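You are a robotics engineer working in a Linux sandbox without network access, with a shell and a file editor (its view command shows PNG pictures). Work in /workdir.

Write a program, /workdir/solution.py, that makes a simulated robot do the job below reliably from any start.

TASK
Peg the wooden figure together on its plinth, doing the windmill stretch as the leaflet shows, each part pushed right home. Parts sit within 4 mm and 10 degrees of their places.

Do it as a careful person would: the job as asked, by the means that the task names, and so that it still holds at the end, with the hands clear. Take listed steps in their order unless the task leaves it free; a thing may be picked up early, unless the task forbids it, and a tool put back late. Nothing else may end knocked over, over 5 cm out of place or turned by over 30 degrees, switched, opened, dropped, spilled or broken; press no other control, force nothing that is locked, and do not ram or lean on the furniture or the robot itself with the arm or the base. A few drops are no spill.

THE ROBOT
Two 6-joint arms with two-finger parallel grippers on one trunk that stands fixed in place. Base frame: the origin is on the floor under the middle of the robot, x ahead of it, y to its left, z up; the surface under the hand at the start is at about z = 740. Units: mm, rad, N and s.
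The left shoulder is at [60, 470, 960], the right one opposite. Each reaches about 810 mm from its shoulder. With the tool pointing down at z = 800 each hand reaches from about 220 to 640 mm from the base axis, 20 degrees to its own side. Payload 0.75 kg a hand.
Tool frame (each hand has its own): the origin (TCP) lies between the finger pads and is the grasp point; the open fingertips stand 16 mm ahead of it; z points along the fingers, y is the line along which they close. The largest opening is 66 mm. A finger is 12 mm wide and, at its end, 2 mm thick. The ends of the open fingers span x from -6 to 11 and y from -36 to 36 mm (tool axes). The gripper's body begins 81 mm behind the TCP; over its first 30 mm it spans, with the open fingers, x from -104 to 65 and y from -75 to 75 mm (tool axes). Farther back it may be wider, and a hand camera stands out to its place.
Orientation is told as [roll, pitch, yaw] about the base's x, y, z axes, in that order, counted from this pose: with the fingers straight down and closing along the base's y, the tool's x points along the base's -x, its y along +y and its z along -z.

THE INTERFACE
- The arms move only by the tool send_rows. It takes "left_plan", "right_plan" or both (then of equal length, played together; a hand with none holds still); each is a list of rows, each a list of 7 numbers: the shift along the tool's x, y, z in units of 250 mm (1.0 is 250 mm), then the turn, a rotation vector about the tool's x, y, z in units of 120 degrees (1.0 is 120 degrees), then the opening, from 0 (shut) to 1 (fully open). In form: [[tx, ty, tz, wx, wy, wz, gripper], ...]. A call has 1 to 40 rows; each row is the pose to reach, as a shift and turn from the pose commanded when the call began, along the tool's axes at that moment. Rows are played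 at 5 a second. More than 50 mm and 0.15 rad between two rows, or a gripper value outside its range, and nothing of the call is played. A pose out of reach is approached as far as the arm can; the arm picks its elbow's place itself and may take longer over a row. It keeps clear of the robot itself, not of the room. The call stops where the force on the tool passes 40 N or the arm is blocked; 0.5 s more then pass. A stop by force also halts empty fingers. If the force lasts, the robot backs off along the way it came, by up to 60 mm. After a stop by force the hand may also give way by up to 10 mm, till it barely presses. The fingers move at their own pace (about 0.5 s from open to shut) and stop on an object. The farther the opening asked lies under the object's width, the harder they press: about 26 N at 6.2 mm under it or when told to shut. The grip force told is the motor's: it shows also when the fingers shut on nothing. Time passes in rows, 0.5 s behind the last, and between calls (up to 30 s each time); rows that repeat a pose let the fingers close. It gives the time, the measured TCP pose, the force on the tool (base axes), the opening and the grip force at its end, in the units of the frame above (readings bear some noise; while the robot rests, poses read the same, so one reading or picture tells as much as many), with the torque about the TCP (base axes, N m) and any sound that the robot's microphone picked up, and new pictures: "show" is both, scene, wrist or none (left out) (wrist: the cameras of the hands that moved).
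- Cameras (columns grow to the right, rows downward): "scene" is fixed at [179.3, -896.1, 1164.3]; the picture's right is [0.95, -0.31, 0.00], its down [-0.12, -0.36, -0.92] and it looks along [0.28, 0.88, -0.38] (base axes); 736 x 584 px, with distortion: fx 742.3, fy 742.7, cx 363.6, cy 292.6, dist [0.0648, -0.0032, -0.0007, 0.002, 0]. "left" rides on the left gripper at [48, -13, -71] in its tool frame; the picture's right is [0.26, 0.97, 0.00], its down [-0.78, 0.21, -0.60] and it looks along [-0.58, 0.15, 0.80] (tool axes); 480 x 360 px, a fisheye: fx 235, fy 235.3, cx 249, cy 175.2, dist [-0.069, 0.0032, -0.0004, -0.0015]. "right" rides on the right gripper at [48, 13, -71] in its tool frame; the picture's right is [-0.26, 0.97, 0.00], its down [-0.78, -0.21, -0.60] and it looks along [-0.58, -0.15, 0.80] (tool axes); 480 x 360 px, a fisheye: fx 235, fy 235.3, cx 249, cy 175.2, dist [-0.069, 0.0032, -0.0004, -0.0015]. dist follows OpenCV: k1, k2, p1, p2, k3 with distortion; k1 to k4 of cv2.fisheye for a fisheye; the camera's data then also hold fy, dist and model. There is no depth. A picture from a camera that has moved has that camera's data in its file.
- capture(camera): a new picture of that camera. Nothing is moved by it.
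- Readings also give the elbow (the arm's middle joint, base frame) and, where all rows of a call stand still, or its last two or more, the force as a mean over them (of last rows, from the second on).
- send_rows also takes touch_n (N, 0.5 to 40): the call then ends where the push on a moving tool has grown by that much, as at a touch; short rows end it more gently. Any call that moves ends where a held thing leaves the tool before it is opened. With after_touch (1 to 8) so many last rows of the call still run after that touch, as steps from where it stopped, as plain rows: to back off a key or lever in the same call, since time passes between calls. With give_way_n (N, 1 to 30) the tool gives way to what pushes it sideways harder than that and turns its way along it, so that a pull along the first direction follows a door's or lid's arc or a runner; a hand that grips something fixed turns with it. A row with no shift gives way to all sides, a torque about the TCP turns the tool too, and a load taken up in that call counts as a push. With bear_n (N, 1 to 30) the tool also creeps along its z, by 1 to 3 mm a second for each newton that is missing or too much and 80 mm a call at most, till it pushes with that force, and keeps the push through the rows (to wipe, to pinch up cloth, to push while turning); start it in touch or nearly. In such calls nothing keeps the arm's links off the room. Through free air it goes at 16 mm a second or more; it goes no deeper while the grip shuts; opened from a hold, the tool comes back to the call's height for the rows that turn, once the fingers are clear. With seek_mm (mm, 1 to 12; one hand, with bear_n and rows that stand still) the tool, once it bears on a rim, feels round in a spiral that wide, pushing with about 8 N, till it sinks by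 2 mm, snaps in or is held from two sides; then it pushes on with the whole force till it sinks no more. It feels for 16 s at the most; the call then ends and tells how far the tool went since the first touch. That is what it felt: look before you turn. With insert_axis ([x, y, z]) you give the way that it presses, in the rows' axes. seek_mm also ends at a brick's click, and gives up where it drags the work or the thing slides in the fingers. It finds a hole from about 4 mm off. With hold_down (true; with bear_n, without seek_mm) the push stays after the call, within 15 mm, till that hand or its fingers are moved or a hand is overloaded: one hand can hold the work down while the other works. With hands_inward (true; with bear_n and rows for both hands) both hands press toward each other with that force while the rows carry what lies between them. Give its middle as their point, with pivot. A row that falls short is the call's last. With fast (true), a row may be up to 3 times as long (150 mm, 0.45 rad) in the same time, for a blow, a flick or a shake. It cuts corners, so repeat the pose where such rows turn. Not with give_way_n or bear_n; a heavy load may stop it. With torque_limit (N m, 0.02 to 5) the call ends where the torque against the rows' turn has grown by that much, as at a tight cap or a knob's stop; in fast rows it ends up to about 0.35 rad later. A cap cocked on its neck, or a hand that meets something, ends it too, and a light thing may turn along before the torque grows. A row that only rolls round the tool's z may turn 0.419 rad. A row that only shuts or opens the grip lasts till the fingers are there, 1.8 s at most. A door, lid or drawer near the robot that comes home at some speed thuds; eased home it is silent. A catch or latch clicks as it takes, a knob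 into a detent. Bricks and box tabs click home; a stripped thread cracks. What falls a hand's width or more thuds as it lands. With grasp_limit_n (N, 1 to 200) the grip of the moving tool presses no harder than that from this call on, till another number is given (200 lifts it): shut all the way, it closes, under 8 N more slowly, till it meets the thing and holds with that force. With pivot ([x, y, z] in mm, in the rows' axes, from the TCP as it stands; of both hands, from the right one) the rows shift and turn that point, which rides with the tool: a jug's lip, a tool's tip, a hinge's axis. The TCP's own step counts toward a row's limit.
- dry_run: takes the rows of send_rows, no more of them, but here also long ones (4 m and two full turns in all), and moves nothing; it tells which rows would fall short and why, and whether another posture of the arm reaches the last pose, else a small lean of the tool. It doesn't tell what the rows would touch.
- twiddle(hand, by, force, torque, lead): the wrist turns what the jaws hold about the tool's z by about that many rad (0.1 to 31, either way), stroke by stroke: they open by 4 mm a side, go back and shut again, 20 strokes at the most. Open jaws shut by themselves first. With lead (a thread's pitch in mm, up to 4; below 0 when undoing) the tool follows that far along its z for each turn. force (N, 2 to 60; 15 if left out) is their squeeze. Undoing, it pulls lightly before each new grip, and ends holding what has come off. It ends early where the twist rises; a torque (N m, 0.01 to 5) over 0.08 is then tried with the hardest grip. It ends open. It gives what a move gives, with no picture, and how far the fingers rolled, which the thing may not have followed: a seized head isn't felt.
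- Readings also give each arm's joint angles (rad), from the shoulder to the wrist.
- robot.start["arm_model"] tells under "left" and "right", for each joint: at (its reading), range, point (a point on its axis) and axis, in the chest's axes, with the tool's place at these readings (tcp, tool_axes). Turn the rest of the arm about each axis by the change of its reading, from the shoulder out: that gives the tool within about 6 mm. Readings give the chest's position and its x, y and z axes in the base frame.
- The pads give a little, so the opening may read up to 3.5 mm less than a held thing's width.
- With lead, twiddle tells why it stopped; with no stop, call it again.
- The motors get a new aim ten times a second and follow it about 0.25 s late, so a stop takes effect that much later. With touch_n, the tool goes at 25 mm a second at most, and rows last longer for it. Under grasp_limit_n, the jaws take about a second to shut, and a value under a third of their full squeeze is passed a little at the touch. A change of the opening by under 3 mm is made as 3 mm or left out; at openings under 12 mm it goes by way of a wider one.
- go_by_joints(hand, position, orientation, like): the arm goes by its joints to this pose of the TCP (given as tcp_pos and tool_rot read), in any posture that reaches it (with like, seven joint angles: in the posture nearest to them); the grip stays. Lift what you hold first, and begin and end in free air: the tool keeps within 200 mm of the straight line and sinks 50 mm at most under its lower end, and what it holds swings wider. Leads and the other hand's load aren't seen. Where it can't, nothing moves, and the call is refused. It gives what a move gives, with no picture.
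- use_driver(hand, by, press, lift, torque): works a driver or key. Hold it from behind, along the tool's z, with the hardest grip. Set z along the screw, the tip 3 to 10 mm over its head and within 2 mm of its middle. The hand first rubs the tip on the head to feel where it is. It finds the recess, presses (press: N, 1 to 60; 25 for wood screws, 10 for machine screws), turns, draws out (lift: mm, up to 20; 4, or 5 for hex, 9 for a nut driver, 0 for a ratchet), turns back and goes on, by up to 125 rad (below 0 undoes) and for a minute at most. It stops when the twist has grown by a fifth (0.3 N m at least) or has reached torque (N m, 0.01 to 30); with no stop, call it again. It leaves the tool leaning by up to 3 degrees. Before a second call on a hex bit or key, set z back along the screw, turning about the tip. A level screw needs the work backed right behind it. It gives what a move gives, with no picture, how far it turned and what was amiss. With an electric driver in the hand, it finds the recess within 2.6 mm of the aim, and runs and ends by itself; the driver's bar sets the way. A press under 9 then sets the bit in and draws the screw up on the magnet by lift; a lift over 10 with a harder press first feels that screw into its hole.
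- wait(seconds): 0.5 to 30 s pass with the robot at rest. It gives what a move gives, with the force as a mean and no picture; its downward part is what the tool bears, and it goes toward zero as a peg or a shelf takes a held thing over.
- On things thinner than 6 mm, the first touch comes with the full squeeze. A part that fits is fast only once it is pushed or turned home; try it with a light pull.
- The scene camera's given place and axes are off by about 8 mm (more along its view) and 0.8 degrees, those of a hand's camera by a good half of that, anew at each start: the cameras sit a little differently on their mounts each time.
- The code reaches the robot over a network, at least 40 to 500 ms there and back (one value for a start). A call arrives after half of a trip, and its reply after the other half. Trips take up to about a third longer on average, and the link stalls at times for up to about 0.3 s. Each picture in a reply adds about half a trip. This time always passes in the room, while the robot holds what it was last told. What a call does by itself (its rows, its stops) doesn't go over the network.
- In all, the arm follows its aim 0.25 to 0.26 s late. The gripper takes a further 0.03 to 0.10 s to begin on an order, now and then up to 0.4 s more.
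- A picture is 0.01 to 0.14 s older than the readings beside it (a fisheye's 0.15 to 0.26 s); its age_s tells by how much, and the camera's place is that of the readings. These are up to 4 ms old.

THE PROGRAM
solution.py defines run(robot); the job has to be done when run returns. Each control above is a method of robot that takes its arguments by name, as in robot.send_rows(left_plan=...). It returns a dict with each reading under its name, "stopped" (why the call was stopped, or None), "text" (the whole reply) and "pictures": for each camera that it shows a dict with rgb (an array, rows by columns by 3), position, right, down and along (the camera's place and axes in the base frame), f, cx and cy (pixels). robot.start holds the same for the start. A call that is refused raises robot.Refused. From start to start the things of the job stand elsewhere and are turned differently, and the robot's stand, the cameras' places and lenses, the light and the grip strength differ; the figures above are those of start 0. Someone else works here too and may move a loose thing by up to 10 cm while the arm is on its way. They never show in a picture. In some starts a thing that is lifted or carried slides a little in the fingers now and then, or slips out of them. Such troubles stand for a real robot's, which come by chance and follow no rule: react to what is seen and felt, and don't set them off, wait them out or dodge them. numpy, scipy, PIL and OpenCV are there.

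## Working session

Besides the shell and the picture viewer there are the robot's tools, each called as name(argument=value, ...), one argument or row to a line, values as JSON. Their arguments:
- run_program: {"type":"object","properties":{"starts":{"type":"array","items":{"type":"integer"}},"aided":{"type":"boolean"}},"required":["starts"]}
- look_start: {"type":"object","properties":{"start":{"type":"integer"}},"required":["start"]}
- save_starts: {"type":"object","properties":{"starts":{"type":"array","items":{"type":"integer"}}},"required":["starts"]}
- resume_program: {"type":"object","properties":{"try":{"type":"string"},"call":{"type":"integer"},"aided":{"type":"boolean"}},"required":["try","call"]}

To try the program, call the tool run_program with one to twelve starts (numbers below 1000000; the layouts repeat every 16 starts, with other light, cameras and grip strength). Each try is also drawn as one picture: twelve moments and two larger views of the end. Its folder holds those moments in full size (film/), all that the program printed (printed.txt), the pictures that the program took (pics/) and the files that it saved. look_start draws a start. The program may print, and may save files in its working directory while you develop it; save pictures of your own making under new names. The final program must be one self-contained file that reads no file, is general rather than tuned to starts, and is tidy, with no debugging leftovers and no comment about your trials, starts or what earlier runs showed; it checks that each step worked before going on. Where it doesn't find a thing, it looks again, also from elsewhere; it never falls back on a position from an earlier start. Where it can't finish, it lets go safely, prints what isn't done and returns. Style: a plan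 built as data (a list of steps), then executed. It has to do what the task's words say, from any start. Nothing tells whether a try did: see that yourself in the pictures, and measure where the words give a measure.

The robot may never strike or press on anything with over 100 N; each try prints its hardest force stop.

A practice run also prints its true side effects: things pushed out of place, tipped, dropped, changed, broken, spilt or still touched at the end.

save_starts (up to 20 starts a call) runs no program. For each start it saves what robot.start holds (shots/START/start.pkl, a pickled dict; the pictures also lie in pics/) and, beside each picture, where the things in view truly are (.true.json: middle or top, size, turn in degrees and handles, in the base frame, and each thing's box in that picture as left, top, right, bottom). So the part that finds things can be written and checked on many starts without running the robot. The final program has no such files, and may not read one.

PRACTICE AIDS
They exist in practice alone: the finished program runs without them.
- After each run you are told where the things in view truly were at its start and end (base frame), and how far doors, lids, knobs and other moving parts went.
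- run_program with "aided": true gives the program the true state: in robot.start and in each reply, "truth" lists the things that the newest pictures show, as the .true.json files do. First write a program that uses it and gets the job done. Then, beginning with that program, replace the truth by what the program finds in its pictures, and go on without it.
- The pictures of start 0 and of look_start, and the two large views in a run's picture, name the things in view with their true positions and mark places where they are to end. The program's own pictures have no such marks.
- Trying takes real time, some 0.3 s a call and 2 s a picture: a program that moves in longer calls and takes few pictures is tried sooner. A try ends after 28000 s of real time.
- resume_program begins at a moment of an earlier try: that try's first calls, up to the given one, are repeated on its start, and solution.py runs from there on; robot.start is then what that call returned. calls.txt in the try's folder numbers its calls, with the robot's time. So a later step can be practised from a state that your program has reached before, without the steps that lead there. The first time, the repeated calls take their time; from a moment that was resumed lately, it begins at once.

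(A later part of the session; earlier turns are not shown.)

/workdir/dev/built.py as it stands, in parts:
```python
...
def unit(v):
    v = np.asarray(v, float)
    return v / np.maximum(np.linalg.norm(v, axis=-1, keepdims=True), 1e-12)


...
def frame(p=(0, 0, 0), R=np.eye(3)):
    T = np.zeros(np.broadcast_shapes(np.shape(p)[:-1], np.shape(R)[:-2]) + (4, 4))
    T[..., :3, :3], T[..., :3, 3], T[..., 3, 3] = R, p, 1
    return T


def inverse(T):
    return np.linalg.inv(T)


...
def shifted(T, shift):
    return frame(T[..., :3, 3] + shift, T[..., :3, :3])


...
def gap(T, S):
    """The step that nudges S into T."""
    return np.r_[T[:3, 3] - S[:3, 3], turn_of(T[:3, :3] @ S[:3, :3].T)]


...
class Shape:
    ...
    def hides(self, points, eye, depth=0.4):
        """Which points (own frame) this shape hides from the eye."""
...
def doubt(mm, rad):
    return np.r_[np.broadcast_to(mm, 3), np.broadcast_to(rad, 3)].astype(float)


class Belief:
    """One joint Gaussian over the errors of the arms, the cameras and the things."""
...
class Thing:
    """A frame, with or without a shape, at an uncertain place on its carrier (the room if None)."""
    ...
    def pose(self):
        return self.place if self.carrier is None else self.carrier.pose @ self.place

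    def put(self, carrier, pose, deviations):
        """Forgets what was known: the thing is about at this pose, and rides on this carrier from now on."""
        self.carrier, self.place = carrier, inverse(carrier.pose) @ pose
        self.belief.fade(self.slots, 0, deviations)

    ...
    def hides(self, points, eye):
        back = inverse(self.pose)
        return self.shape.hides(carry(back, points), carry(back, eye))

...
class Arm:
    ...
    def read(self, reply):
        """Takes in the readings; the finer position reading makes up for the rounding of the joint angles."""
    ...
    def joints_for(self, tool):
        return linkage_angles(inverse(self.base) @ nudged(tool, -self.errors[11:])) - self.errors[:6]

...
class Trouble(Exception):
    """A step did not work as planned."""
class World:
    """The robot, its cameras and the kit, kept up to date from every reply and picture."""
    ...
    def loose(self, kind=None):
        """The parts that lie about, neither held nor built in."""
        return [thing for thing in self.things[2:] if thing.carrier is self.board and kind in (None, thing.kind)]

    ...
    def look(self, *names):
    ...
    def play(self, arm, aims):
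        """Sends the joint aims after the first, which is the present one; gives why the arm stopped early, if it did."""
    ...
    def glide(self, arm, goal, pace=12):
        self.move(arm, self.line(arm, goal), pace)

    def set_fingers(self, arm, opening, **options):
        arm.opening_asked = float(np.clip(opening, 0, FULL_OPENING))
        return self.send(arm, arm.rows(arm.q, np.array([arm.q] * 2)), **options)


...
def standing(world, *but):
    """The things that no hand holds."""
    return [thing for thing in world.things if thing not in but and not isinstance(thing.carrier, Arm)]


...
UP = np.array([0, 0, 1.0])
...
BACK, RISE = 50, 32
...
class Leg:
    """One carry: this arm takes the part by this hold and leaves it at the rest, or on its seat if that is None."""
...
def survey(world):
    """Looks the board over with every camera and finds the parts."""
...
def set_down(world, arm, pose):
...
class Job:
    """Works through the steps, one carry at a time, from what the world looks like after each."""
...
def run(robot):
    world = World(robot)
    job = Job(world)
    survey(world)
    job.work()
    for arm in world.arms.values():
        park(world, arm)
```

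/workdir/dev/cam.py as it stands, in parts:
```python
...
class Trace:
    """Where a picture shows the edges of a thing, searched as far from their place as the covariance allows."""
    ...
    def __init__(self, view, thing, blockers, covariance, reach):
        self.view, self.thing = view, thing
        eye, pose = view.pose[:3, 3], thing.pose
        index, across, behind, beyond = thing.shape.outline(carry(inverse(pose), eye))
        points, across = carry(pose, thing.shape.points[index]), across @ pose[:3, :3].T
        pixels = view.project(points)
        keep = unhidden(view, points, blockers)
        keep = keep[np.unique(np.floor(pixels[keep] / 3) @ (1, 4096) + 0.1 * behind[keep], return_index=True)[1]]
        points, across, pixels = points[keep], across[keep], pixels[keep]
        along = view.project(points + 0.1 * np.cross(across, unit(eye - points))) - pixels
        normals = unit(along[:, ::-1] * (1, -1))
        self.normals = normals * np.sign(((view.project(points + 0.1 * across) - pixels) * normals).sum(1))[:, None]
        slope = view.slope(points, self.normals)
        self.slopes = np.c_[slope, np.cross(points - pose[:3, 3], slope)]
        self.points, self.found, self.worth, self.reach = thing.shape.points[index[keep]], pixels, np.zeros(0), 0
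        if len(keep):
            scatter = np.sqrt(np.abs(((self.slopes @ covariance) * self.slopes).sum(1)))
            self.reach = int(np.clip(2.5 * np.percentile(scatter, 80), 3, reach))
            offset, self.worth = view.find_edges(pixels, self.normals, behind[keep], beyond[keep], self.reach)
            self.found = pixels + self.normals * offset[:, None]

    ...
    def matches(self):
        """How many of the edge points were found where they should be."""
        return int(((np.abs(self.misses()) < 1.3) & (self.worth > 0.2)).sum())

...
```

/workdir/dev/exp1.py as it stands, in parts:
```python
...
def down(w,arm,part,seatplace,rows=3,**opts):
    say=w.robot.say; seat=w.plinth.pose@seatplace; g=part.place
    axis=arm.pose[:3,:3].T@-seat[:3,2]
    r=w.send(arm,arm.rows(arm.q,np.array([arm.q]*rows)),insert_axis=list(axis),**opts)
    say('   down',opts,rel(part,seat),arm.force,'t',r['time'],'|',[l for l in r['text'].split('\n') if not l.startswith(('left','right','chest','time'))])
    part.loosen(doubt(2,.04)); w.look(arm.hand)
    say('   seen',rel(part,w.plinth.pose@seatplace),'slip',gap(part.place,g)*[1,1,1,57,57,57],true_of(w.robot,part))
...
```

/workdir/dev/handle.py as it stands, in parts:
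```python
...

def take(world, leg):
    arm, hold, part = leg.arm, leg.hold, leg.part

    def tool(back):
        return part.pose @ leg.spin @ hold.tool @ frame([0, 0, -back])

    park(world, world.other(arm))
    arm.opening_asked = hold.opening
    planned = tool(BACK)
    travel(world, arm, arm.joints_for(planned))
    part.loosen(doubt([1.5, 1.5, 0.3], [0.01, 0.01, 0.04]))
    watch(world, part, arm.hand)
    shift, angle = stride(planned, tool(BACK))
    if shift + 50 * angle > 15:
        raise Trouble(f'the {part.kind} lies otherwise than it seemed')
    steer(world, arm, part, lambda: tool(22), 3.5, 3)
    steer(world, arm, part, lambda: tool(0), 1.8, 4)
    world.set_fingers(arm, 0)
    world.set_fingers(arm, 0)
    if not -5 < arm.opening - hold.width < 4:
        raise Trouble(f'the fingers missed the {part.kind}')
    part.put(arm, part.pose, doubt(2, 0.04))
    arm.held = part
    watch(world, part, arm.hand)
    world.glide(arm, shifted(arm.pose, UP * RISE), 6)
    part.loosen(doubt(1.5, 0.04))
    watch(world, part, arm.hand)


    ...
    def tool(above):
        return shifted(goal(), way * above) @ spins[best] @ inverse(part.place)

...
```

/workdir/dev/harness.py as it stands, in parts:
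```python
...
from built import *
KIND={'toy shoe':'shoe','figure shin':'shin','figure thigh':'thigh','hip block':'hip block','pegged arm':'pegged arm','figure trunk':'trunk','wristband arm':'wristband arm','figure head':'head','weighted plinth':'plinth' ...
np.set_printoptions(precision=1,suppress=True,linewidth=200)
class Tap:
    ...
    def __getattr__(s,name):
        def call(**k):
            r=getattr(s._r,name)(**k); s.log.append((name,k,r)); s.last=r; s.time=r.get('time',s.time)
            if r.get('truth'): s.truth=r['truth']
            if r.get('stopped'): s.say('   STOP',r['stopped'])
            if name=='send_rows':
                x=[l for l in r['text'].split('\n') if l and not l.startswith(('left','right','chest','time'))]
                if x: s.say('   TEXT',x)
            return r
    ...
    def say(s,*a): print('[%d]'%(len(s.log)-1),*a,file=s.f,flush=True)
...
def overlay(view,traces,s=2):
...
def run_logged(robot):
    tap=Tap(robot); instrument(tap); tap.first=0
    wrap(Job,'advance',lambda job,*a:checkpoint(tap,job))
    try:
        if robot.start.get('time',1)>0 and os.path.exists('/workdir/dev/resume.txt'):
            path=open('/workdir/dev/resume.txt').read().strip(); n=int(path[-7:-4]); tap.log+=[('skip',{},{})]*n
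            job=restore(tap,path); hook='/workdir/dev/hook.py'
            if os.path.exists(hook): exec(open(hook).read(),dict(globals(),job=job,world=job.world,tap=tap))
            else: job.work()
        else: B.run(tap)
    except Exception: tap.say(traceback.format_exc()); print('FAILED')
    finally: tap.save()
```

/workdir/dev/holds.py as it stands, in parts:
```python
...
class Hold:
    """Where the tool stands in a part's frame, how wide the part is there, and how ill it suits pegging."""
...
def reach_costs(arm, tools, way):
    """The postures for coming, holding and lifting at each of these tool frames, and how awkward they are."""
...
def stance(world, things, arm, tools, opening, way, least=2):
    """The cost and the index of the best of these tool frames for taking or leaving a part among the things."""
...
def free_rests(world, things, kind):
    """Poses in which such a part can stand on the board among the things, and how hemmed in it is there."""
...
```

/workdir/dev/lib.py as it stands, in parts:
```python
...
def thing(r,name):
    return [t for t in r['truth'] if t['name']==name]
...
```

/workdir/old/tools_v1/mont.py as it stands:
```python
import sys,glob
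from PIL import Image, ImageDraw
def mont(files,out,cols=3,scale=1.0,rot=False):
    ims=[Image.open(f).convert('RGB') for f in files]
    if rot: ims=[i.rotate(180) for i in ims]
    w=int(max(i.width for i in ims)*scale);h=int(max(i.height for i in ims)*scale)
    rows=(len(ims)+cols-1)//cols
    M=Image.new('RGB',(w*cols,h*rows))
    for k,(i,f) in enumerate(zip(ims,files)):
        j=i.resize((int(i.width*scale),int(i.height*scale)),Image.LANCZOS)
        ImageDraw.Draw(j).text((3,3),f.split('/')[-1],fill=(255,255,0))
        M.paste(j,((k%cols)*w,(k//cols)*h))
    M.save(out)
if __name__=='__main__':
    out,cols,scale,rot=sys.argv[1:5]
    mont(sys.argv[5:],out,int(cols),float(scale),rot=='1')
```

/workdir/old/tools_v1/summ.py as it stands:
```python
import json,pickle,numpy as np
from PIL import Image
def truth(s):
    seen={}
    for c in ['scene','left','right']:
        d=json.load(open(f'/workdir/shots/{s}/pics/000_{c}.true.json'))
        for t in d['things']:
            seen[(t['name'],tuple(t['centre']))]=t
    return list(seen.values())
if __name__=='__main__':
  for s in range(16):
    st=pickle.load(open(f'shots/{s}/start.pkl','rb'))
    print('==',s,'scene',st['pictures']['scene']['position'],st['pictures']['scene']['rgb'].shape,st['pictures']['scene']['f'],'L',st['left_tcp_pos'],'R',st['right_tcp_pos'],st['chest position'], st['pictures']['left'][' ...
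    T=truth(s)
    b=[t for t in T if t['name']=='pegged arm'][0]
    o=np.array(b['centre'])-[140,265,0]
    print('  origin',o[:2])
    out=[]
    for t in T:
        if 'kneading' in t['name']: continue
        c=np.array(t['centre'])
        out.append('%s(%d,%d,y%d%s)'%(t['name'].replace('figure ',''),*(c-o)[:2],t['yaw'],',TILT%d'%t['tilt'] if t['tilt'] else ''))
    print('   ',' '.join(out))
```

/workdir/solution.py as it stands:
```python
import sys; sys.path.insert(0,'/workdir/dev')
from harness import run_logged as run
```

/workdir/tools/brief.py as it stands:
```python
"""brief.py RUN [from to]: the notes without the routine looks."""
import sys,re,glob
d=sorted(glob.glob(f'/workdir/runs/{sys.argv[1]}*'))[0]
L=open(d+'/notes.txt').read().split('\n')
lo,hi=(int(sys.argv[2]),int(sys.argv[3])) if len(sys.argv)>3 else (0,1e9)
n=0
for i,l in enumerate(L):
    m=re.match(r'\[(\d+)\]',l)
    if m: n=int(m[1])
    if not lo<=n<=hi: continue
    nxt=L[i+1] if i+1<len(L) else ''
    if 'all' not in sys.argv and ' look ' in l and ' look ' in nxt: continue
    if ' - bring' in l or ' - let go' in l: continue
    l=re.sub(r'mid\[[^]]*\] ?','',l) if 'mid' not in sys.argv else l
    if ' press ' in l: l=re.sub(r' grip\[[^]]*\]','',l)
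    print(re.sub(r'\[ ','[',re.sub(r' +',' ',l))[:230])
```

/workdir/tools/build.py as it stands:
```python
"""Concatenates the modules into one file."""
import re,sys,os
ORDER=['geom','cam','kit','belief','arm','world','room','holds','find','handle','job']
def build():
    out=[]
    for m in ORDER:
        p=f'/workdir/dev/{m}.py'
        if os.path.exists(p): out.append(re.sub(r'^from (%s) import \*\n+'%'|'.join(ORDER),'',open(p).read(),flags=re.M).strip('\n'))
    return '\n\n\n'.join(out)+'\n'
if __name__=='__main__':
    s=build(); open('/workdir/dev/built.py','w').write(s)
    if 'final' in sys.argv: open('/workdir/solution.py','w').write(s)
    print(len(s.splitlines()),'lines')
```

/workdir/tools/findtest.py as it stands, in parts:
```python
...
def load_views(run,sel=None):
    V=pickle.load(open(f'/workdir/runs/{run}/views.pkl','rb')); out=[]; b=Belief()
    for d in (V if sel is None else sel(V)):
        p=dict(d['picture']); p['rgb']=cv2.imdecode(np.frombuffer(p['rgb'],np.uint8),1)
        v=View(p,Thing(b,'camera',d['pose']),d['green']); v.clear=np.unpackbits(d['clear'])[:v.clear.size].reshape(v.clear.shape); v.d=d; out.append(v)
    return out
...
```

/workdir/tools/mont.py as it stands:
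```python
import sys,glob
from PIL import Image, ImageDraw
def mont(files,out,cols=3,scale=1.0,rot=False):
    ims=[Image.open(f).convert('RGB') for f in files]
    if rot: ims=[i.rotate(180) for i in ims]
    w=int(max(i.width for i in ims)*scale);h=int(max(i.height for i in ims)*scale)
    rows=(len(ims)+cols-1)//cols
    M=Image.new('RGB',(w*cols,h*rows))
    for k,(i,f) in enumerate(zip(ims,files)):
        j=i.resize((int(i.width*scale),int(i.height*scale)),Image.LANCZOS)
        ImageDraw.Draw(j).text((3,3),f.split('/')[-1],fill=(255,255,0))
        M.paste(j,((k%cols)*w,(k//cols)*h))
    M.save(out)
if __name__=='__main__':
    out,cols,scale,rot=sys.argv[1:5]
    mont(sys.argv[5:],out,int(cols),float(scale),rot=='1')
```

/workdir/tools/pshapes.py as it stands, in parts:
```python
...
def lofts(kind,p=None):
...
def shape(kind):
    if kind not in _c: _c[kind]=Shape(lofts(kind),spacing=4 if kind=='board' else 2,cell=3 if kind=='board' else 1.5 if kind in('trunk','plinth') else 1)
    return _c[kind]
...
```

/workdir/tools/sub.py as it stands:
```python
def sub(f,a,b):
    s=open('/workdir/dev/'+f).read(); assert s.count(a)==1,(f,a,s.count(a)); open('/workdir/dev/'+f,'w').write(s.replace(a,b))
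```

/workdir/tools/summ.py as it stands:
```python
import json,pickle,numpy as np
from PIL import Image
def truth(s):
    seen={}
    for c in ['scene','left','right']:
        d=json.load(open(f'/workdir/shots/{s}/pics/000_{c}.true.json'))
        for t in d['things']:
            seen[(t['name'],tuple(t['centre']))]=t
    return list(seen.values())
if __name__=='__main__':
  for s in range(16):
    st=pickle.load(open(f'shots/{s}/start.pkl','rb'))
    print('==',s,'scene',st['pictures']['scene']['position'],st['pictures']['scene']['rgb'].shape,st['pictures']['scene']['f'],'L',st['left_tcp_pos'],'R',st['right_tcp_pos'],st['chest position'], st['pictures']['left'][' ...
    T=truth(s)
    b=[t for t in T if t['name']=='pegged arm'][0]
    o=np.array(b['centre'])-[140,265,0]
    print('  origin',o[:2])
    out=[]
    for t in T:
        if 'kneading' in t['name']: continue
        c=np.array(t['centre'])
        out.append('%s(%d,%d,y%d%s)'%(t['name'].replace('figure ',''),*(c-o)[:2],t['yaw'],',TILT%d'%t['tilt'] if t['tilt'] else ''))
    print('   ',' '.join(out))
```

```bash
cd /workdir; python3 - <<'E'
import sys; sys.path[:0]=['dev','tools']
from summ import truth
for s in range(16):
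    T=truth(s); g=lambda n:[t for t in T if t['name']==n][0]
    print(s,[int(x) for x in g('weighted plinth')['centre'][:2]],g('figure trunk')['tilt'],end=' | ')
from sub import sub
sub('harness.py',"        else: B.run(tap)\n","""        elif os.path.exists('/workdir/dev/hook.py'):
            world=World(tap); job=Job(world); survey(world); exec(open('/workdir/dev/hook.py').read(),dict(globals(),job=job,world=world,tap=tap))
        else: B.run(tap)
""")
sub('harness.py',"if not l.startswith" if 0 else "('left','right','chest','time')","('left','right','chest','time','stop')")
sub('handle.py',"""    world.glide(arm, shifted(arm.pose, UP * RISE), 6)
    part.loosen""","""    lift(world, arm, RISE)
    part.loosen""")
sub('handle.py',"""def take(world, leg):""","""def lift(world, arm, height):
    \"\"\"Raises the tool straight up; the soft shoulder is led on till it has taken the load off its stub.\"\"\"
    start = arm.pose
    goal = arm.joints_for(shifted(start, 8 * UP))
    aims = arm.aims(np.linspace(arm.q, goal, 4)[1:])
    for _ in range(5):
        if world.play(arm, np.concatenate([aims, aims[-1:], aims[-1:]])):
            raise Trouble(f'the {arm.hand} arm was stopped as it lifted')
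        if (arm.pose - start)[2, 3] > 5.5:
            break
        aims = np.array([aims[-1], aims[-1] - (0, 0.012, 0, 0, 0, 0)])
    arm.slack = aims[-1] - arm.q
    world.glide(arm, shifted(start, height * UP), 6)


def take(world, leg):""")
E
cat > dev/hook.py <<'E'
import itertools
part=world.loose('trunk')[0]; place=part.place.copy()
n=int(os.getcwd().split('start')[1])
tests=[(t,f,x,z) for x,z in ([(14,64),(14,50)] if n<32 else [(14,56),(14,72)]) for t in (45,30,15,0,-15,-30) for f in (0,1)]
def tr(): return [t for t in tap.truth if 'trunk' in t['name']][0]
for t,f,x,z in tests:
    hold=Hold((x,0,z),61,t,0,0,f)
    c=[(stance(world,standing(world,part),a,(part.pose@hold.tool)[None],66,UP)[0],a.hand) for a in world.arms.values()]
    if np.isinf(min(c)[0]): continue
    arm=world.arms[min(c)[1]]
    try:
        B.RISE=12
        take=B.take
        take(world,Leg(part,arm,hold,np.eye(4),None)); B.RISE=32
        res=[(200,tap.last.get(arm.hand+'_grip_force'),tr()['tilt'])]; w=arm.opening; rise=tr()['centre'][2]-807
        g=gap(part.place,inverse(hold.tool))
        for lim in (26,22,19,16,13,10,7):
            if res[-1][2]-res[0][2]>=3 or res[0][2]>5: break
            world.set_fingers(arm,0,grasp_limit_n=lim); r=world.set_fingers(arm,0); res.append((lim,r[arm.hand+'_grip_force'],tr()['tilt']))
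        tap.say('RESULT',t,'f'*f,x,z,'w',w,'rise',rise,'g',g[:3],' '.join('%s:%d'%(a,c) for a,b,c in res),res[-1][1])
    except Trouble as e:
        B.RISE=32; tap.say('RESULT',t,'f'*f,x,z,'trouble',e,tr()['tilt'])
        if part not in world.things: world.things.append(part)
    if arm.held:
        world.glide(arm,(world.board.pose@place)@hold.tool@frame([0,0,-1]),3)
    world.set_fingers(arm,66,grasp_limit_n=200); world.set_fingers(arm,66); arm.held=None
    part.put(world.board,world.board.pose@place,doubt(1,0.02))
    world.glide(arm,arm.pose@frame([0,0,-BACK]))
    world.look(arm.hand)
    if tr()['tilt']>1: tap.say('RESULT off stand',tr()); break
E
python3 tools/build.py; rm dev/resume.txt
```

```text
0 [410, -125] 0 | 1 [510, -125] 0 | 2 [410, -175] 0 | 1820 linesTraceback (most recent call last):
  File "<stdin>", line 5, in <module>
  File "<stdin>", line 4, in <lambda>
IndexError: list index out of range
```

```bash
cd /workdir; python3 - <<'E'
import sys; sys.path[:0]=['dev','tools']
from summ import truth
for s in range(16):
    T=truth(s); g=lambda n:[t for t in T if t['name']==n][0]
    print(s,[int(x) for x in g('pegged arm')['centre'][:2]-__import__('numpy').array([140,265])],g('figure trunk')['tilt'],end=' | ')
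from sub import sub
sub('harness.py',"        else: B.run(tap)\n","""        elif os.path.exists('/workdir/dev/hook.py'):
            world=World(tap); job=Job(world); survey(world); exec(open('/workdir/dev/hook.py').read(),dict(globals(),job=job,world=world,tap=tap))
        else: B.run(tap)
""")
sub('harness.py',"('left','right','chest','time')","('left','right','chest','time','stop')")
sub('handle.py',"""    world.glide(arm, shifted(arm.pose, UP * RISE), 6)
    part.loosen""","""    lift(world, arm, RISE)
    part.loosen""")
sub('handle.py',"""def take(world, leg):""","""def lift(world, arm, height):
    \"\"\"Raises the tool straight up; the soft shoulder is led on till it has taken the load off its stub.\"\"\"
    start = arm.pose
    goal = arm.joints_for(shifted(start, 8 * UP))
    aims = arm.aims(np.linspace(arm.q, goal, 4)[1:])
    for _ in range(5):
        if world.play(arm, np.concatenate([aims, aims[-1:], aims[-1:]])):
            raise Trouble(f'the {arm.hand} arm was stopped as it lifted')
        if (arm.pose - start)[2, 3] > 5.5:
            break
        aims = np.array([aims[-1], aims[-1] - (0, 0.012, 0, 0, 0, 0)])
    arm.slack = aims[-1] - arm.q
    world.glide(arm, shifted(start, height * UP), 6)


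def take(world, leg):""")
E
python3 tools/build.py
```

```text
0 [410, -125] 0 | 1 [510, -125] 0 | 2 [410, -175] 0 | 3 [510, -125] 0 | 4 [460, -125] 0 | 5 [460, 25] 0 | 6 [510, -75] 0 | 7 [460, -75] 0 | 8 [460, -175] 0 | 9 [460, -75] 29 | 10 [460, -75] 0 | 11 [410, -175] 0 | 12 [460, -75] 29 | 13 [410, -175] 0 | 14 [410, -125] 29 | 15 [460, -125] 0 | 1835 lines
```

run_program(
  starts=[21,37],
  aided=true,
)

```text
start 21: the program ran to its end; ended at 186 s after 93 calls; force stops 0; side effects: none; picture: runs/018_start21/film.png
truly, at the start (base frame, mm): toy shoe middle [407.0, 239.0, 766.0], turned -93.0 degrees; toy shoe middle [652.0, -287.0, 762.0], turned -88.0 degrees; figure shin middle [326.0, 7.0, 787.0], turned 120.0 degrees; figure shin middle [361.0, -288.0, 779.0], turned 3.0 degrees; figure thigh middle [402.0, 167.0, 789.0], turned -27.0 degrees; figure thigh middle [507.0, -210.0, 789.0], turned 115.0 degrees; hip block middle [591.0, -124.0, 771.0], turned 85.0 degrees; pegged arm middle [600.0, 290.0, 821.0], turned -90.0 degrees; figure trunk middle [548.0, 200.0, 807.0], turned -90.0 degrees; wristband arm middle [610.0, -230.0, 813.0], turned -90.0 degrees; figure head middle [320.0, 72.0, 780.0], turned 15.0 degrees; massage knob middle [341.0, -650.0, 753.0], turned 90.0 degrees; massage knob middle [341.0, -590.0, 753.0], turned 90.0 degrees; massage knob middle [341.0, -530.0, 753.0], turned 90.0 degrees; machine housing middle [461.0, -560.0, 765.0], turned -90.0 degrees; machine cover middle [438.0, -778.0, 752.0], turned 0.0 degrees
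truly, at the end (base frame, mm): toy shoe middle [407.0, 239.0, 766.0], turned -93.0 degrees; toy shoe middle [652.0, -288.0, 762.0], turned -88.0 degrees; figure shin middle [326.0, 7.0, 787.0], turned 120.0 degrees; figure shin middle [361.0, -288.0, 779.0], turned 3.0 degrees; figure thigh middle [402.0, 167.0, 789.0], turned -27.0 degrees; figure thigh middle [507.0, -210.0, 789.0], turned 115.0 degrees; hip block middle [591.0, -124.0, 771.0], turned 85.0 degrees; pegged arm middle [600.0, 290.0, 821.0], turned -90.0 degrees; figure trunk middle [549.0, 199.0, 812.0], turned -89.0 degrees; wristband arm middle [610.0, -230.0, 813.0], turned -90.0 degrees; figure head middle [320.0, 72.0, 780.0], turned 15.0 degrees; weighted plinth middle [460.0, 25.0, 763.0], turned -90.0 degrees; figure kit board middle [485.0, 25.0, 778.0], turned -90.0 degrees; massage knob middle [341.0, -470.0, 753.0], turned 90.0 degrees; massage knob middle [341.0, -530.0, 753.0], turned 90.0 degrees; massage knob middle [341.0, -590.0, 753.0], turned 90.0 degrees

start 37: the program ran to its end; ended at 220 s after 117 calls; force stops 0; side effects: none; picture: runs/018_start37/film.png
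truly, at the start (base frame, mm): toy shoe middle [407.0, 239.0, 766.0], turned -93.0 degrees; toy shoe middle [652.0, -288.0, 762.0], turned -88.0 degrees; figure shin middle [326.0, 7.0, 787.0], turned 120.0 degrees; figure shin middle [361.0, -288.0, 779.0], turned 3.0 degrees; figure thigh middle [402.0, 167.0, 789.0], turned -27.0 degrees; figure thigh middle [507.0, -210.0, 789.0], turned 115.0 degrees; hip block middle [591.0, -124.0, 771.0], turned 85.0 degrees; pegged arm middle [600.0, 290.0, 821.0], turned -90.0 degrees; figure trunk middle [548.0, 200.0, 807.0], turned -90.0 degrees; wristband arm middle [610.0, -230.0, 813.0], turned -90.0 degrees; figure head middle [320.0, 72.0, 780.0], turned 15.0 degrees; weighted plinth middle [460.0, 25.0, 763.0], turned -90.0 degrees; figure kit board middle [485.0, 25.0, 778.0], turned -90.0 degrees
truly, at the end (base frame, mm): toy shoe middle [407.0, 239.0, 766.0], turned -93.0 degrees; toy shoe middle [652.0, -288.0, 762.0], turned -88.0 degrees; figure shin middle [326.0, 7.0, 787.0], turned 120.0 degrees; figure shin middle [361.0, -288.0, 779.0], turned 3.0 degrees; figure thigh middle [402.0, 167.0, 789.0], turned -27.0 degrees; figure thigh middle [507.0, -210.0, 789.0], turned 115.0 degrees; hip block middle [591.0, -124.0, 771.0], turned 85.0 degrees; pegged arm middle [600.0, 290.0, 821.0], turned -90.0 degrees; figure trunk middle [549.0, 200.0, 812.0], turned -90.0 degrees; wristband arm middle [610.0, -230.0, 813.0], turned -90.0 degrees; figure head middle [320.0, 72.0, 780.0], turned 15.0 degrees; weighted plinth middle [460.0, 25.0, 763.0], turned -90.0 degrees; figure kit board middle [485.0, 25.0, 778.0], turned -90.0 degrees; massage knob middle [341.0, -470.0, 753.0], turned 90.0 degrees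; figure leaflet middle [798.0, 98.0, 873.0], turned -90.0 degrees; massage knob middle [341.0, -530.0, 753.0], turned 90.0 degrees
```

```bash
cd /workdir; grep -h -e RESULT -e Error -e TROUBLE runs/018_start*/notes.txt | cut -c1-170
```

```text
[55] TROUBLE the trunk is not where it should be
[55] RESULT 45  14 64 trouble the trunk is not where it should be 0
[88] RESULT 30  14 64 w 61.2 rise 6.0 g [ 2.2 -1.  -1.8] 200:5 26:4 22:5 19:5 16:6 13:6 10:7 7:7 7.0
[93] RESULT off stand {'name': 'figure trunk', 'centre': [549.0, 199.0, 812.0], 'size': [84.0, 169.0, 117.0], 'yaw': -89.0, 'tilt': 4, 'foot_top_z': [748.0, 877.0]}
[55] RESULT 30  14 56 w 61.2 rise 7.0 g [-0.9 -0.9  0.4] 200:0 26:0 22:0 19:0 16:1 13:1 10:1 7:1 6.9
[88] RESULT 30 f 14 56 w 61.9 rise 6.0 g [ 1.8 -0.   0.9] 200:0 26:0 22:0 19:0 16:0 13:1 10:1 7:1 6.9
[112] RESULT 15  14 56 w 60.5 rise 8.0 g [-1.3 -0.1  0.7] 200:0 26:0 22:4 20.4
[117] RESULT off stand {'name': 'figure trunk', 'centre': [549.0, 200.0, 812.0], 'size': [84.0, 169.0, 117.0], 'yaw': -90.0, 'tilt': 4, 'foot_top_z': [748.0, 876.0]}
```

```bash
cd /workdir; python3 - <<'E'
import sys; sys.path[:0]=['dev','tools']
from sub import sub
sub('cam.py',"""        keep = keep[np.unique(""","""        past = points[keep] + 1.5 * across[keep] + unit(points[keep] - eye) * 2 * thing.shape.radius
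        keep = keep[(behind[keep] != thing.shape.lofts[0].colours[0]) | ~thing.hides(past, eye)]
        keep = keep[np.unique(""")
E
python3 tools/build.py; cat > /tmp/t.py <<'E'
import sys; sys.path[:0]=['/workdir/dev','/workdir/tools']
from findtest import *
ims=[]
for run,calls in (('018_start21',None),('016_start18',None),('017_start18',None)):
    vs=load_views(run,lambda V:[d for d in V if d['camera']!='scene' and any(k=='trunk' and np.linalg.norm(P[:3,3]-d['pose'][:3,3])<190 for k,P in d['things'])][::4][:4])
    for v in vs:
        b=Belief(); T=[Thing(b,k,P) for k,P in v.d['things']]; t=[x for x in T if x.kind=='trunk'][0]
        tr=Trace(v,t,T,np.eye(6)*1e-6,3); print(run,v.d['call'],tr.matches(),len(tr.points)); cv2.imwrite('/tmp/o_%s_%03d.jpg'%(run[:3],v.d['call']),overlay(v,[tr])[...,::-1])
E
rm -f /tmp/o_*; python3 /tmp/t.py; python3 tools/mont.py /tmp/m.jpg 4 0.5 0 /tmp/o_*.jpg
```

```text
1837 lines
018_start21 51 81 187
018_start21 59 97 190
018_start21 67 84 171
016_start18 37 28 34
016_start18 50 27 28
016_start18 65 27 68
016_start18 114 0 0
017_start18 318 97 171
017_start18 327 90 166
017_start18 335 95 168
017_start18 349 106 166
```

View /tmp/m.jpg

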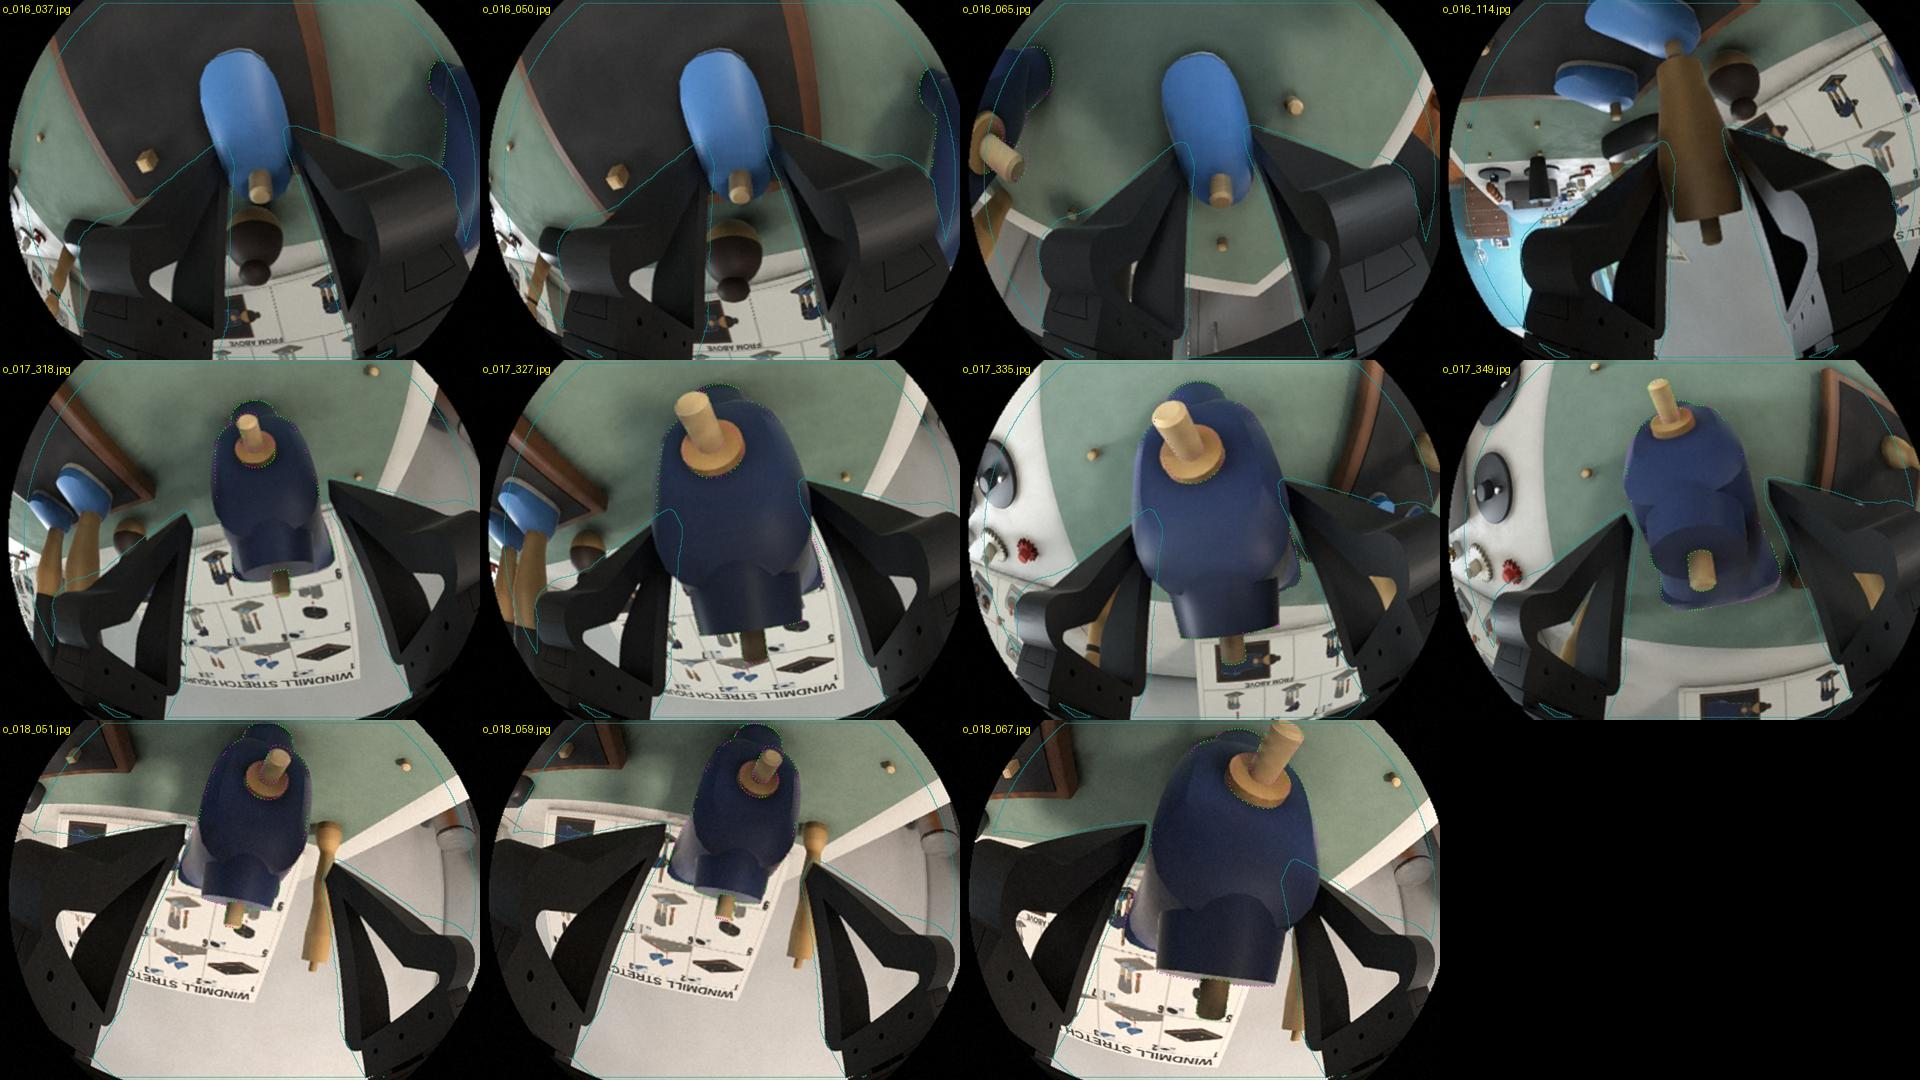

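```bash
cd /workdir; python3 - <<'E'
import cv2,numpy as np
a=cv2.imread('/tmp/o_017_327.jpg')[20:640,300:760]; b=cv2.imread('/tmp/o_018_067.jpg')[0:620,280:740]
cv2.imwrite('/tmp/m.jpg',cv2.resize(np.hstack([a,b]),None,fx=1.5,fy=1.5))
E
```

```text
(no output)
```

View /tmp/m.jpg

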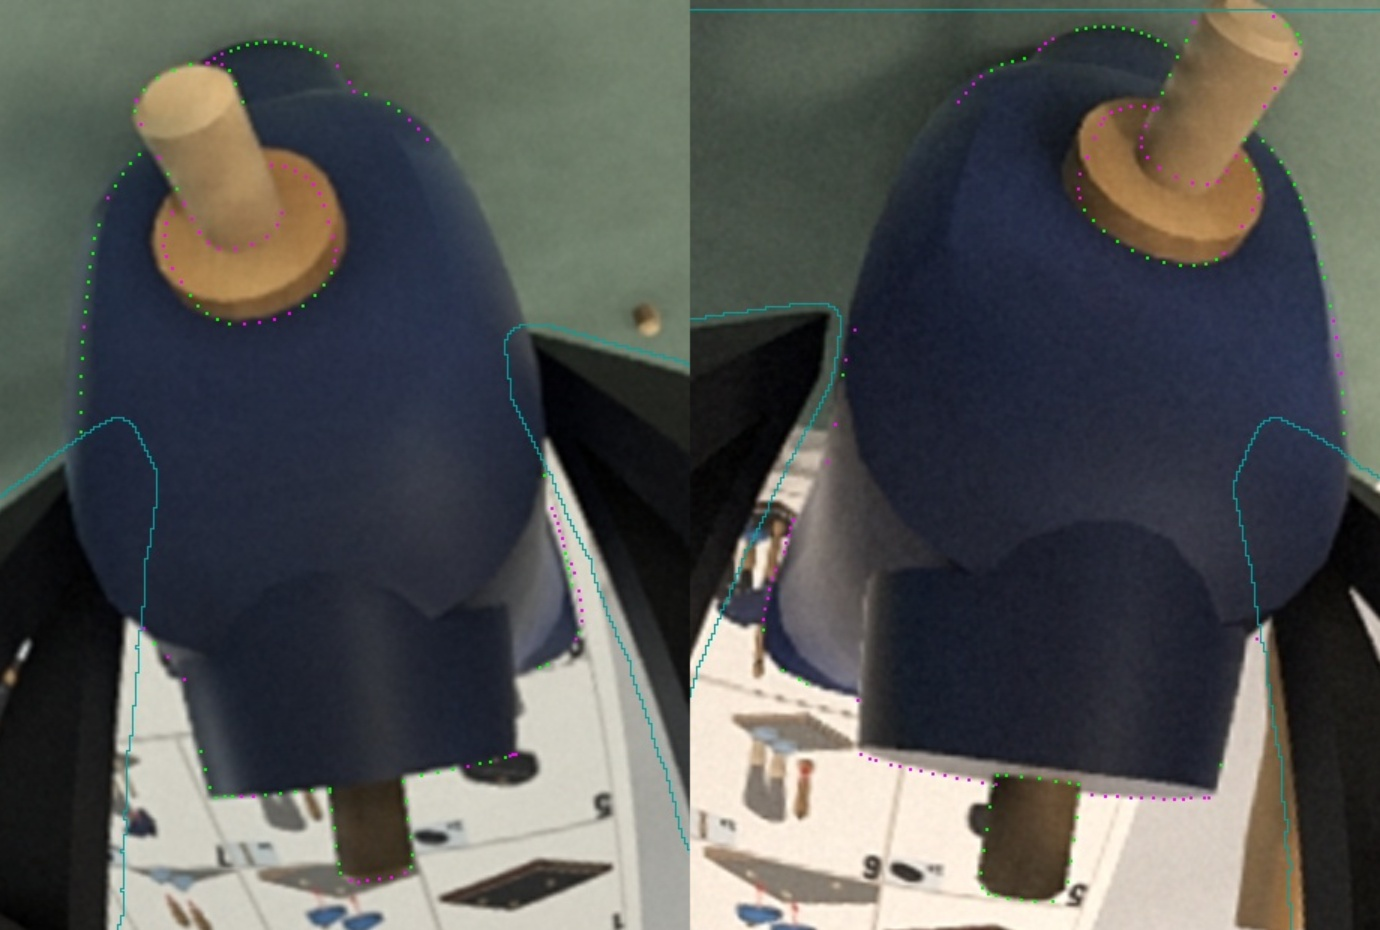

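```bash
cd /workdir; python3 - <<'E'
import sys; sys.path[:0]=['dev','tools']
from sub import sub
sub('cam.py',"past = points[keep] + 1.5 * across[keep] + unit(points[keep] - eye) * 2 * thing.shape.radius","past = points[keep] + unit(points[keep] + 1.5 * across[keep] - eye) * 2 * thing.shape.radius + 1.5 * across[keep]")
E
cat > dev/hook.py <<'E'
part=world.loose('trunk')[0]
n=int(os.getcwd().split('start')[1])
def tr(): return [t for t in tap.truth if 'trunk' in t['name']][0]
arm=world.arms['left']; hold=Hold((14,0,56),61,30,0,0,0)
rests,hem=free_rests(world,standing(world,part),'trunk')
H=[Hold((14,0,60),61,t,0,0,0) for t in (60,45,30,15,0,-15,-30)]
c=np.array([np.minimum(reach_costs(arm,rests@h.tool,UP)[1],10) for h in H]).sum(0)+hem*3
best=[]
for i in np.argsort(c)[:40]:
    best.append((sum(min(20,stance(world,standing(world,part),arm,(rests[i]@h.tool)[None],66,UP)[0]) for h in H),i))
rest=rests[min(best)[1]]; tap.say('RESULT rest',min(best),rest[:3,3])
take(world,Leg(part,arm,hold,np.eye(4),None)); set_down(world,arm,rest)
tests=[(t,f,x,z) for x,z in ([(14,64),(14,48)] if n<32 else [(14,56),(20,58)]) for t,f in ((60,0),(45,0),(30,0),(15,0),(0,0),(-15,0),(-30,0),(30,1),(0,1))]
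for t,f,x,z in tests:
    hold=Hold((x,0,z),61,t,0,0,f); place=part.place.copy()
    if np.isinf(stance(world,standing(world,part),arm,(part.pose@hold.tool)[None],66,UP)[0]): continue
    try:
        B.RISE=16; z0=tr()['centre'][2]
        take(world,Leg(part,arm,hold,np.eye(4),None)); B.RISE=32
        res=[(200,0,tr()['tilt'])]; w=arm.opening; rise=tr()['centre'][2]-z0
        g=gap(part.place,inverse(hold.tool))
        for lim in (26,22,19,16,13,10,7):
            if res[-1][2]-res[0][2]>=3 or res[0][2]>35: break
            world.set_fingers(arm,0,grasp_limit_n=lim); r=world.set_fingers(arm,0); res.append((lim,r[arm.hand+'_grip_force'],tr()['tilt']))
        tap.say('RESULT',t,'f'*f,x,z,'w',w,'rise',rise,'g',g[:3],' '.join('%s:%d'%(a,c) for a,b,c in res),res[-1][1])
    except Trouble as e:
        B.RISE=32; tap.say('RESULT',t,'f'*f,x,z,'trouble',e,tr()['tilt'])
        if part not in world.things: world.things.append(part)
    if arm.held:
        world.glide(arm,(world.board.pose@place)@hold.tool@frame([0,0,-2]),3)
    world.set_fingers(arm,66,grasp_limit_n=200); world.set_fingers(arm,66); arm.held=None
    part.put(world.board,world.board.pose@place,doubt(4,0.06))
    world.glide(arm,arm.pose@frame([0,0,-BACK]))
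    world.look(arm.hand,'scene')
    if abs(tr()['tilt']-29)>3: tap.say('RESULT off stand',tr()); break
E
python3 tools/build.py;  rm -f /tmp/o_*; python3 /tmp/t.py | tr '\n' '|'
```

```text
1837 lines
018_start21 51 87 205|018_start21 59 112 210|018_start21 67 93 192|016_start18 37 29 35|016_start18 50 28 29|016_start18 65 31 77|016_start18 114 0 0|017_start18 318 101 186|017_start18 327 93 177|017_start18 335 99 177|017_start18 349 110 176|
```

run_program(
  starts=[21,37],
  aided=true,
)

```text
start 21: the program ran to its end; ended at 138 s after 56 calls; force stops 0; side effects: fig trunk is still touched; picture: runs/019_start21/film.png
truly, at the start (base frame, mm): toy shoe middle [407.0, 239.0, 766.0], turned -93.0 degrees; toy shoe middle [652.0, -287.0, 762.0], turned -88.0 degrees; figure shin middle [326.0, 7.0, 787.0], turned 120.0 degrees; figure shin middle [361.0, -288.0, 779.0], turned 3.0 degrees; figure thigh middle [402.0, 167.0, 789.0], turned -27.0 degrees; figure thigh middle [507.0, -210.0, 789.0], turned 115.0 degrees; hip block middle [591.0, -124.0, 771.0], turned 85.0 degrees; pegged arm middle [600.0, 290.0, 821.0], turned -90.0 degrees; figure trunk middle [548.0, 200.0, 807.0], turned -90.0 degrees; wristband arm middle [610.0, -230.0, 813.0], turned -90.0 degrees; figure head middle [320.0, 72.0, 780.0], turned 15.0 degrees; massage knob middle [341.0, -650.0, 753.0], turned 90.0 degrees; massage knob middle [341.0, -590.0, 753.0], turned 90.0 degrees; massage knob middle [341.0, -530.0, 753.0], turned 90.0 degrees; machine housing middle [461.0, -560.0, 765.0], turned -90.0 degrees; machine cover middle [438.0, -778.0, 752.0], turned 0.0 degrees
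truly, at the end (base frame, mm): toy shoe middle [407.0, 239.0, 766.0], turned -93.0 degrees; toy shoe middle [652.0, -287.0, 762.0], turned -88.0 degrees; figure shin middle [326.0, 7.0, 787.0], turned 120.0 degrees; figure shin middle [361.0, -288.0, 779.0], turned 3.0 degrees; figure thigh middle [402.0, 167.0, 789.0], turned -27.0 degrees; figure thigh middle [507.0, -210.0, 789.0], turned 115.0 degrees; hip block middle [591.0, -124.0, 771.0], turned 85.0 degrees; pegged arm middle [600.0, 290.0, 821.0], turned -90.0 degrees; figure trunk middle [551.0, 200.0, 829.0], turned -90.0 degrees; wristband arm middle [610.0, -230.0, 813.0], turned -90.0 degrees; figure head middle [320.0, 72.0, 780.0], turned 15.0 degrees; figure kit board middle [485.0, 25.0, 778.0], turned -90.0 degrees; weighted plinth middle [460.0, 25.0, 763.0], turned -90.0 degrees; figure leaflet middle [798.0, 99.0, 873.0], turned -90.0 degrees; massage knob middle [341.0, -470.0, 753.0], turned 90.0 degrees; massage knob middle [341.0, -530.0, 753.0], turned 90.0 degrees
FAILED

start 37: the program ran to its end; ended at 561 s after 345 calls; force stops 0; side effects: none; picture: runs/019_start37/film.png
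truly, at the start (base frame, mm): toy shoe middle [407.0, 239.0, 766.0], turned -93.0 degrees; toy shoe middle [652.0, -288.0, 762.0], turned -88.0 degrees; figure shin middle [326.0, 7.0, 787.0], turned 120.0 degrees; figure shin middle [361.0, -288.0, 779.0], turned 3.0 degrees; figure thigh middle [402.0, 167.0, 789.0], turned -27.0 degrees; figure thigh middle [507.0, -210.0, 789.0], turned 115.0 degrees; hip block middle [591.0, -124.0, 771.0], turned 85.0 degrees; pegged arm middle [600.0, 290.0, 821.0], turned -90.0 degrees; figure trunk middle [548.0, 200.0, 807.0], turned -90.0 degrees; wristband arm middle [610.0, -230.0, 813.0], turned -90.0 degrees; figure head middle [320.0, 72.0, 780.0], turned 15.0 degrees; weighted plinth middle [460.0, 25.0, 763.0], turned -90.0 degrees; figure kit board middle [485.0, 25.0, 778.0], turned -90.0 degrees
truly, at the end (base frame, mm): toy shoe middle [374.0, 227.0, 766.0], turned -95.0 degrees; toy shoe middle [652.0, -288.0, 762.0], turned -88.0 degrees; figure shin middle [326.0, 7.0, 787.0], turned 120.0 degrees; figure shin middle [361.0, -288.0, 779.0], turned 3.0 degrees; figure thigh middle [402.0, 167.0, 789.0], turned -27.0 degrees; figure thigh middle [507.0, -210.0, 789.0], turned 115.0 degrees; hip block middle [591.0, -124.0, 771.0], turned 85.0 degrees; pegged arm middle [600.0, 290.0, 821.0], turned -90.0 degrees; figure trunk middle [476.0, 208.0, 789.0], turned -167.0 degrees; wristband arm middle [610.0, -230.0, 813.0], turned -90.0 degrees; figure head middle [320.0, 72.0, 780.0], turned 15.0 degrees; weighted plinth middle [460.0, 25.0, 763.0], turned -90.0 degrees; figure kit board middle [485.0, 25.0, 778.0], turned -90.0 degrees; massage knob middle [341.0, -470.0, 753.0], turned 90.0 degrees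; massage knob middle [341.0, -530.0, 753.0], turned 90.0 degrees; massage knob middle [341.0, -590.0, 753.0], turned 90.0 degrees
```

```bash
cd /workdir; grep -h -e RESULT -e Error -e TROUBLE runs/019_start*/notes.txt | cut -c1-170
```

```text
[40] RESULT rest (np.float64(43.41730089477723), np.int64(129)) [458.8 265.7 755.4]
[56] TROUBLE the trunk is not where it should be
[35] RESULT rest (np.float64(43.411655779251944), np.int64(130)) [462.7 265.6 755.5]
[68] TROUBLE the trunk is not where it should be
[68] RESULT 60  14 56 trouble the trunk is not where it should be 29
[82] TROUBLE the trunk is not where it should be
[82] RESULT 45  14 56 trouble the trunk is not where it should be 29
[111] RESULT 30  14 56 w 61.9 rise 10.0 g [1.9 0.4 0.7] 200:30 26:30 22:37 20.1
[134] RESULT 15  14 56 w 60.5 rise 9.0 g [-0.8 -0.  -0.7] 200:30 26:30 22:36 20.2
[161] RESULT 0  14 56 w 60.2 rise 10.0 g [ 0.2  0.  -1.3] 200:30 26:30 22:37 19.8
[185] RESULT 30 f 14 56 w 61.9 rise 10.0 g [ 2.1  1.4 -0.3] 200:30 26:30 22:37 20.0
[197] TROUBLE the trunk is not where it should be
[197] RESULT 0 f 14 56 trouble the trunk is not where it should be 29
[209] TROUBLE the trunk is not where it should be
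[209] RESULT 60  20 58 trouble the trunk is not where it should be 29
[220] TROUBLE the trunk is not where it should be
[220] RESULT 45  20 58 trouble the trunk is not where it should be 29
[248] RESULT 30  20 58 w 63.7 rise 10.0 g [ 0.3 -0.3 -1.3] 200:30 26:30 22:30 19:30 16:30 13:40 12.5
[271] RESULT 15  20 58 w 61.9 rise 10.0 g [-3.5  0.1 -3.3] 200:30 26:30 22:37 20.3
[283] TROUBLE the trunk is not where it should be
[283] RESULT 0  20 58 trouble the trunk is not where it should be 29
[312] RESULT 30 f 20 58 w 64.4 rise 9.0 g [ 1.5  0.2 -1. ] 200:30 26:30 22:30 19:30 16:30 13:39 13.1
[339] RESULT 0 f 20 58 w 63.3 rise 9.0 g [-0.5  0.9 -0.5] 200:30 26:30 22:30 19:30 16:37 16.7
```

```bash
cd /workdir; python3 tools/brief.py 019_start21 44 60 all | cut -c1-150 | head -12; grep -h -B1 REFIT runs/019_start37/notes.txt | grep look | cut -c1-60; python3 tools/mont.py /tmp/m.jpg 4 0.5 0 runs/019_start37/ov/{068,082,197,209,220,283}_0.jpg runs/019_start21/ov/05{1,6}_0.jpg; grep -h holds runs/01[5-9]*/notes.txt | awk '{print $NF}' | sort | uniq -c | sort -k2 | head -3
```

```text
[45] look 
[47] look 
[49] look 
[52] look 
[56] look BAD trunk:21/181
[56] REFIT
[56] look BAD trunk:21/182
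[56] TROUBLE the trunk is not where it should be
[56] Traceback (most recent call last):
 File "/workdir/dev/harness.py", line 115, in run_logged
 world=World(tap); job=Job(world); survey(world); exec(open('/workdir/dev/hook.py').read(),dict(globals(),job=job,world=world,tap=tap))
 ~~~~^^^^^^^^^^^^^^^^^^^^^^^^^^^^^^^^^^^^^^^^^^^^^^^^^^^^^^^^^^^^^^^^^^^^^^^^^^^^^^^^^
[68]    look    BAD trunk:27/120
[82]    look    BAD shoe:3/92
[197]    look    
[209]    look    BAD shoe:0/49 trunk:36/121
[220]    look    BAD shoe:1/68 trunk:28/132
[283]    look    BAD shoe:3/50
      1 20.4]
      1 32.6]
      1 33.1]Traceback (most recent call last):
  File "/workdir/tools/mont.py", line 16, in <module>
    mont(sys.argv[5:],out,int(cols),float(scale),rot=='1')
    ~~~~^^^^^^^^^^^^^^^^^^^^^^^^^^^^^^^^^^^^^^^^^^^^^^^^^^
  File "/workdir/tools/mont.py", line 4, in mont
    ims=[Image.open(f).convert('RGB') for f in files]
         ~~~~~~~~~~^^^
    fp = builtins.open(filename, "rb")
FileNotFoundError: [Errno 2] No such file or directory: 'runs/019_start21/ov/051_0.jpg'
```

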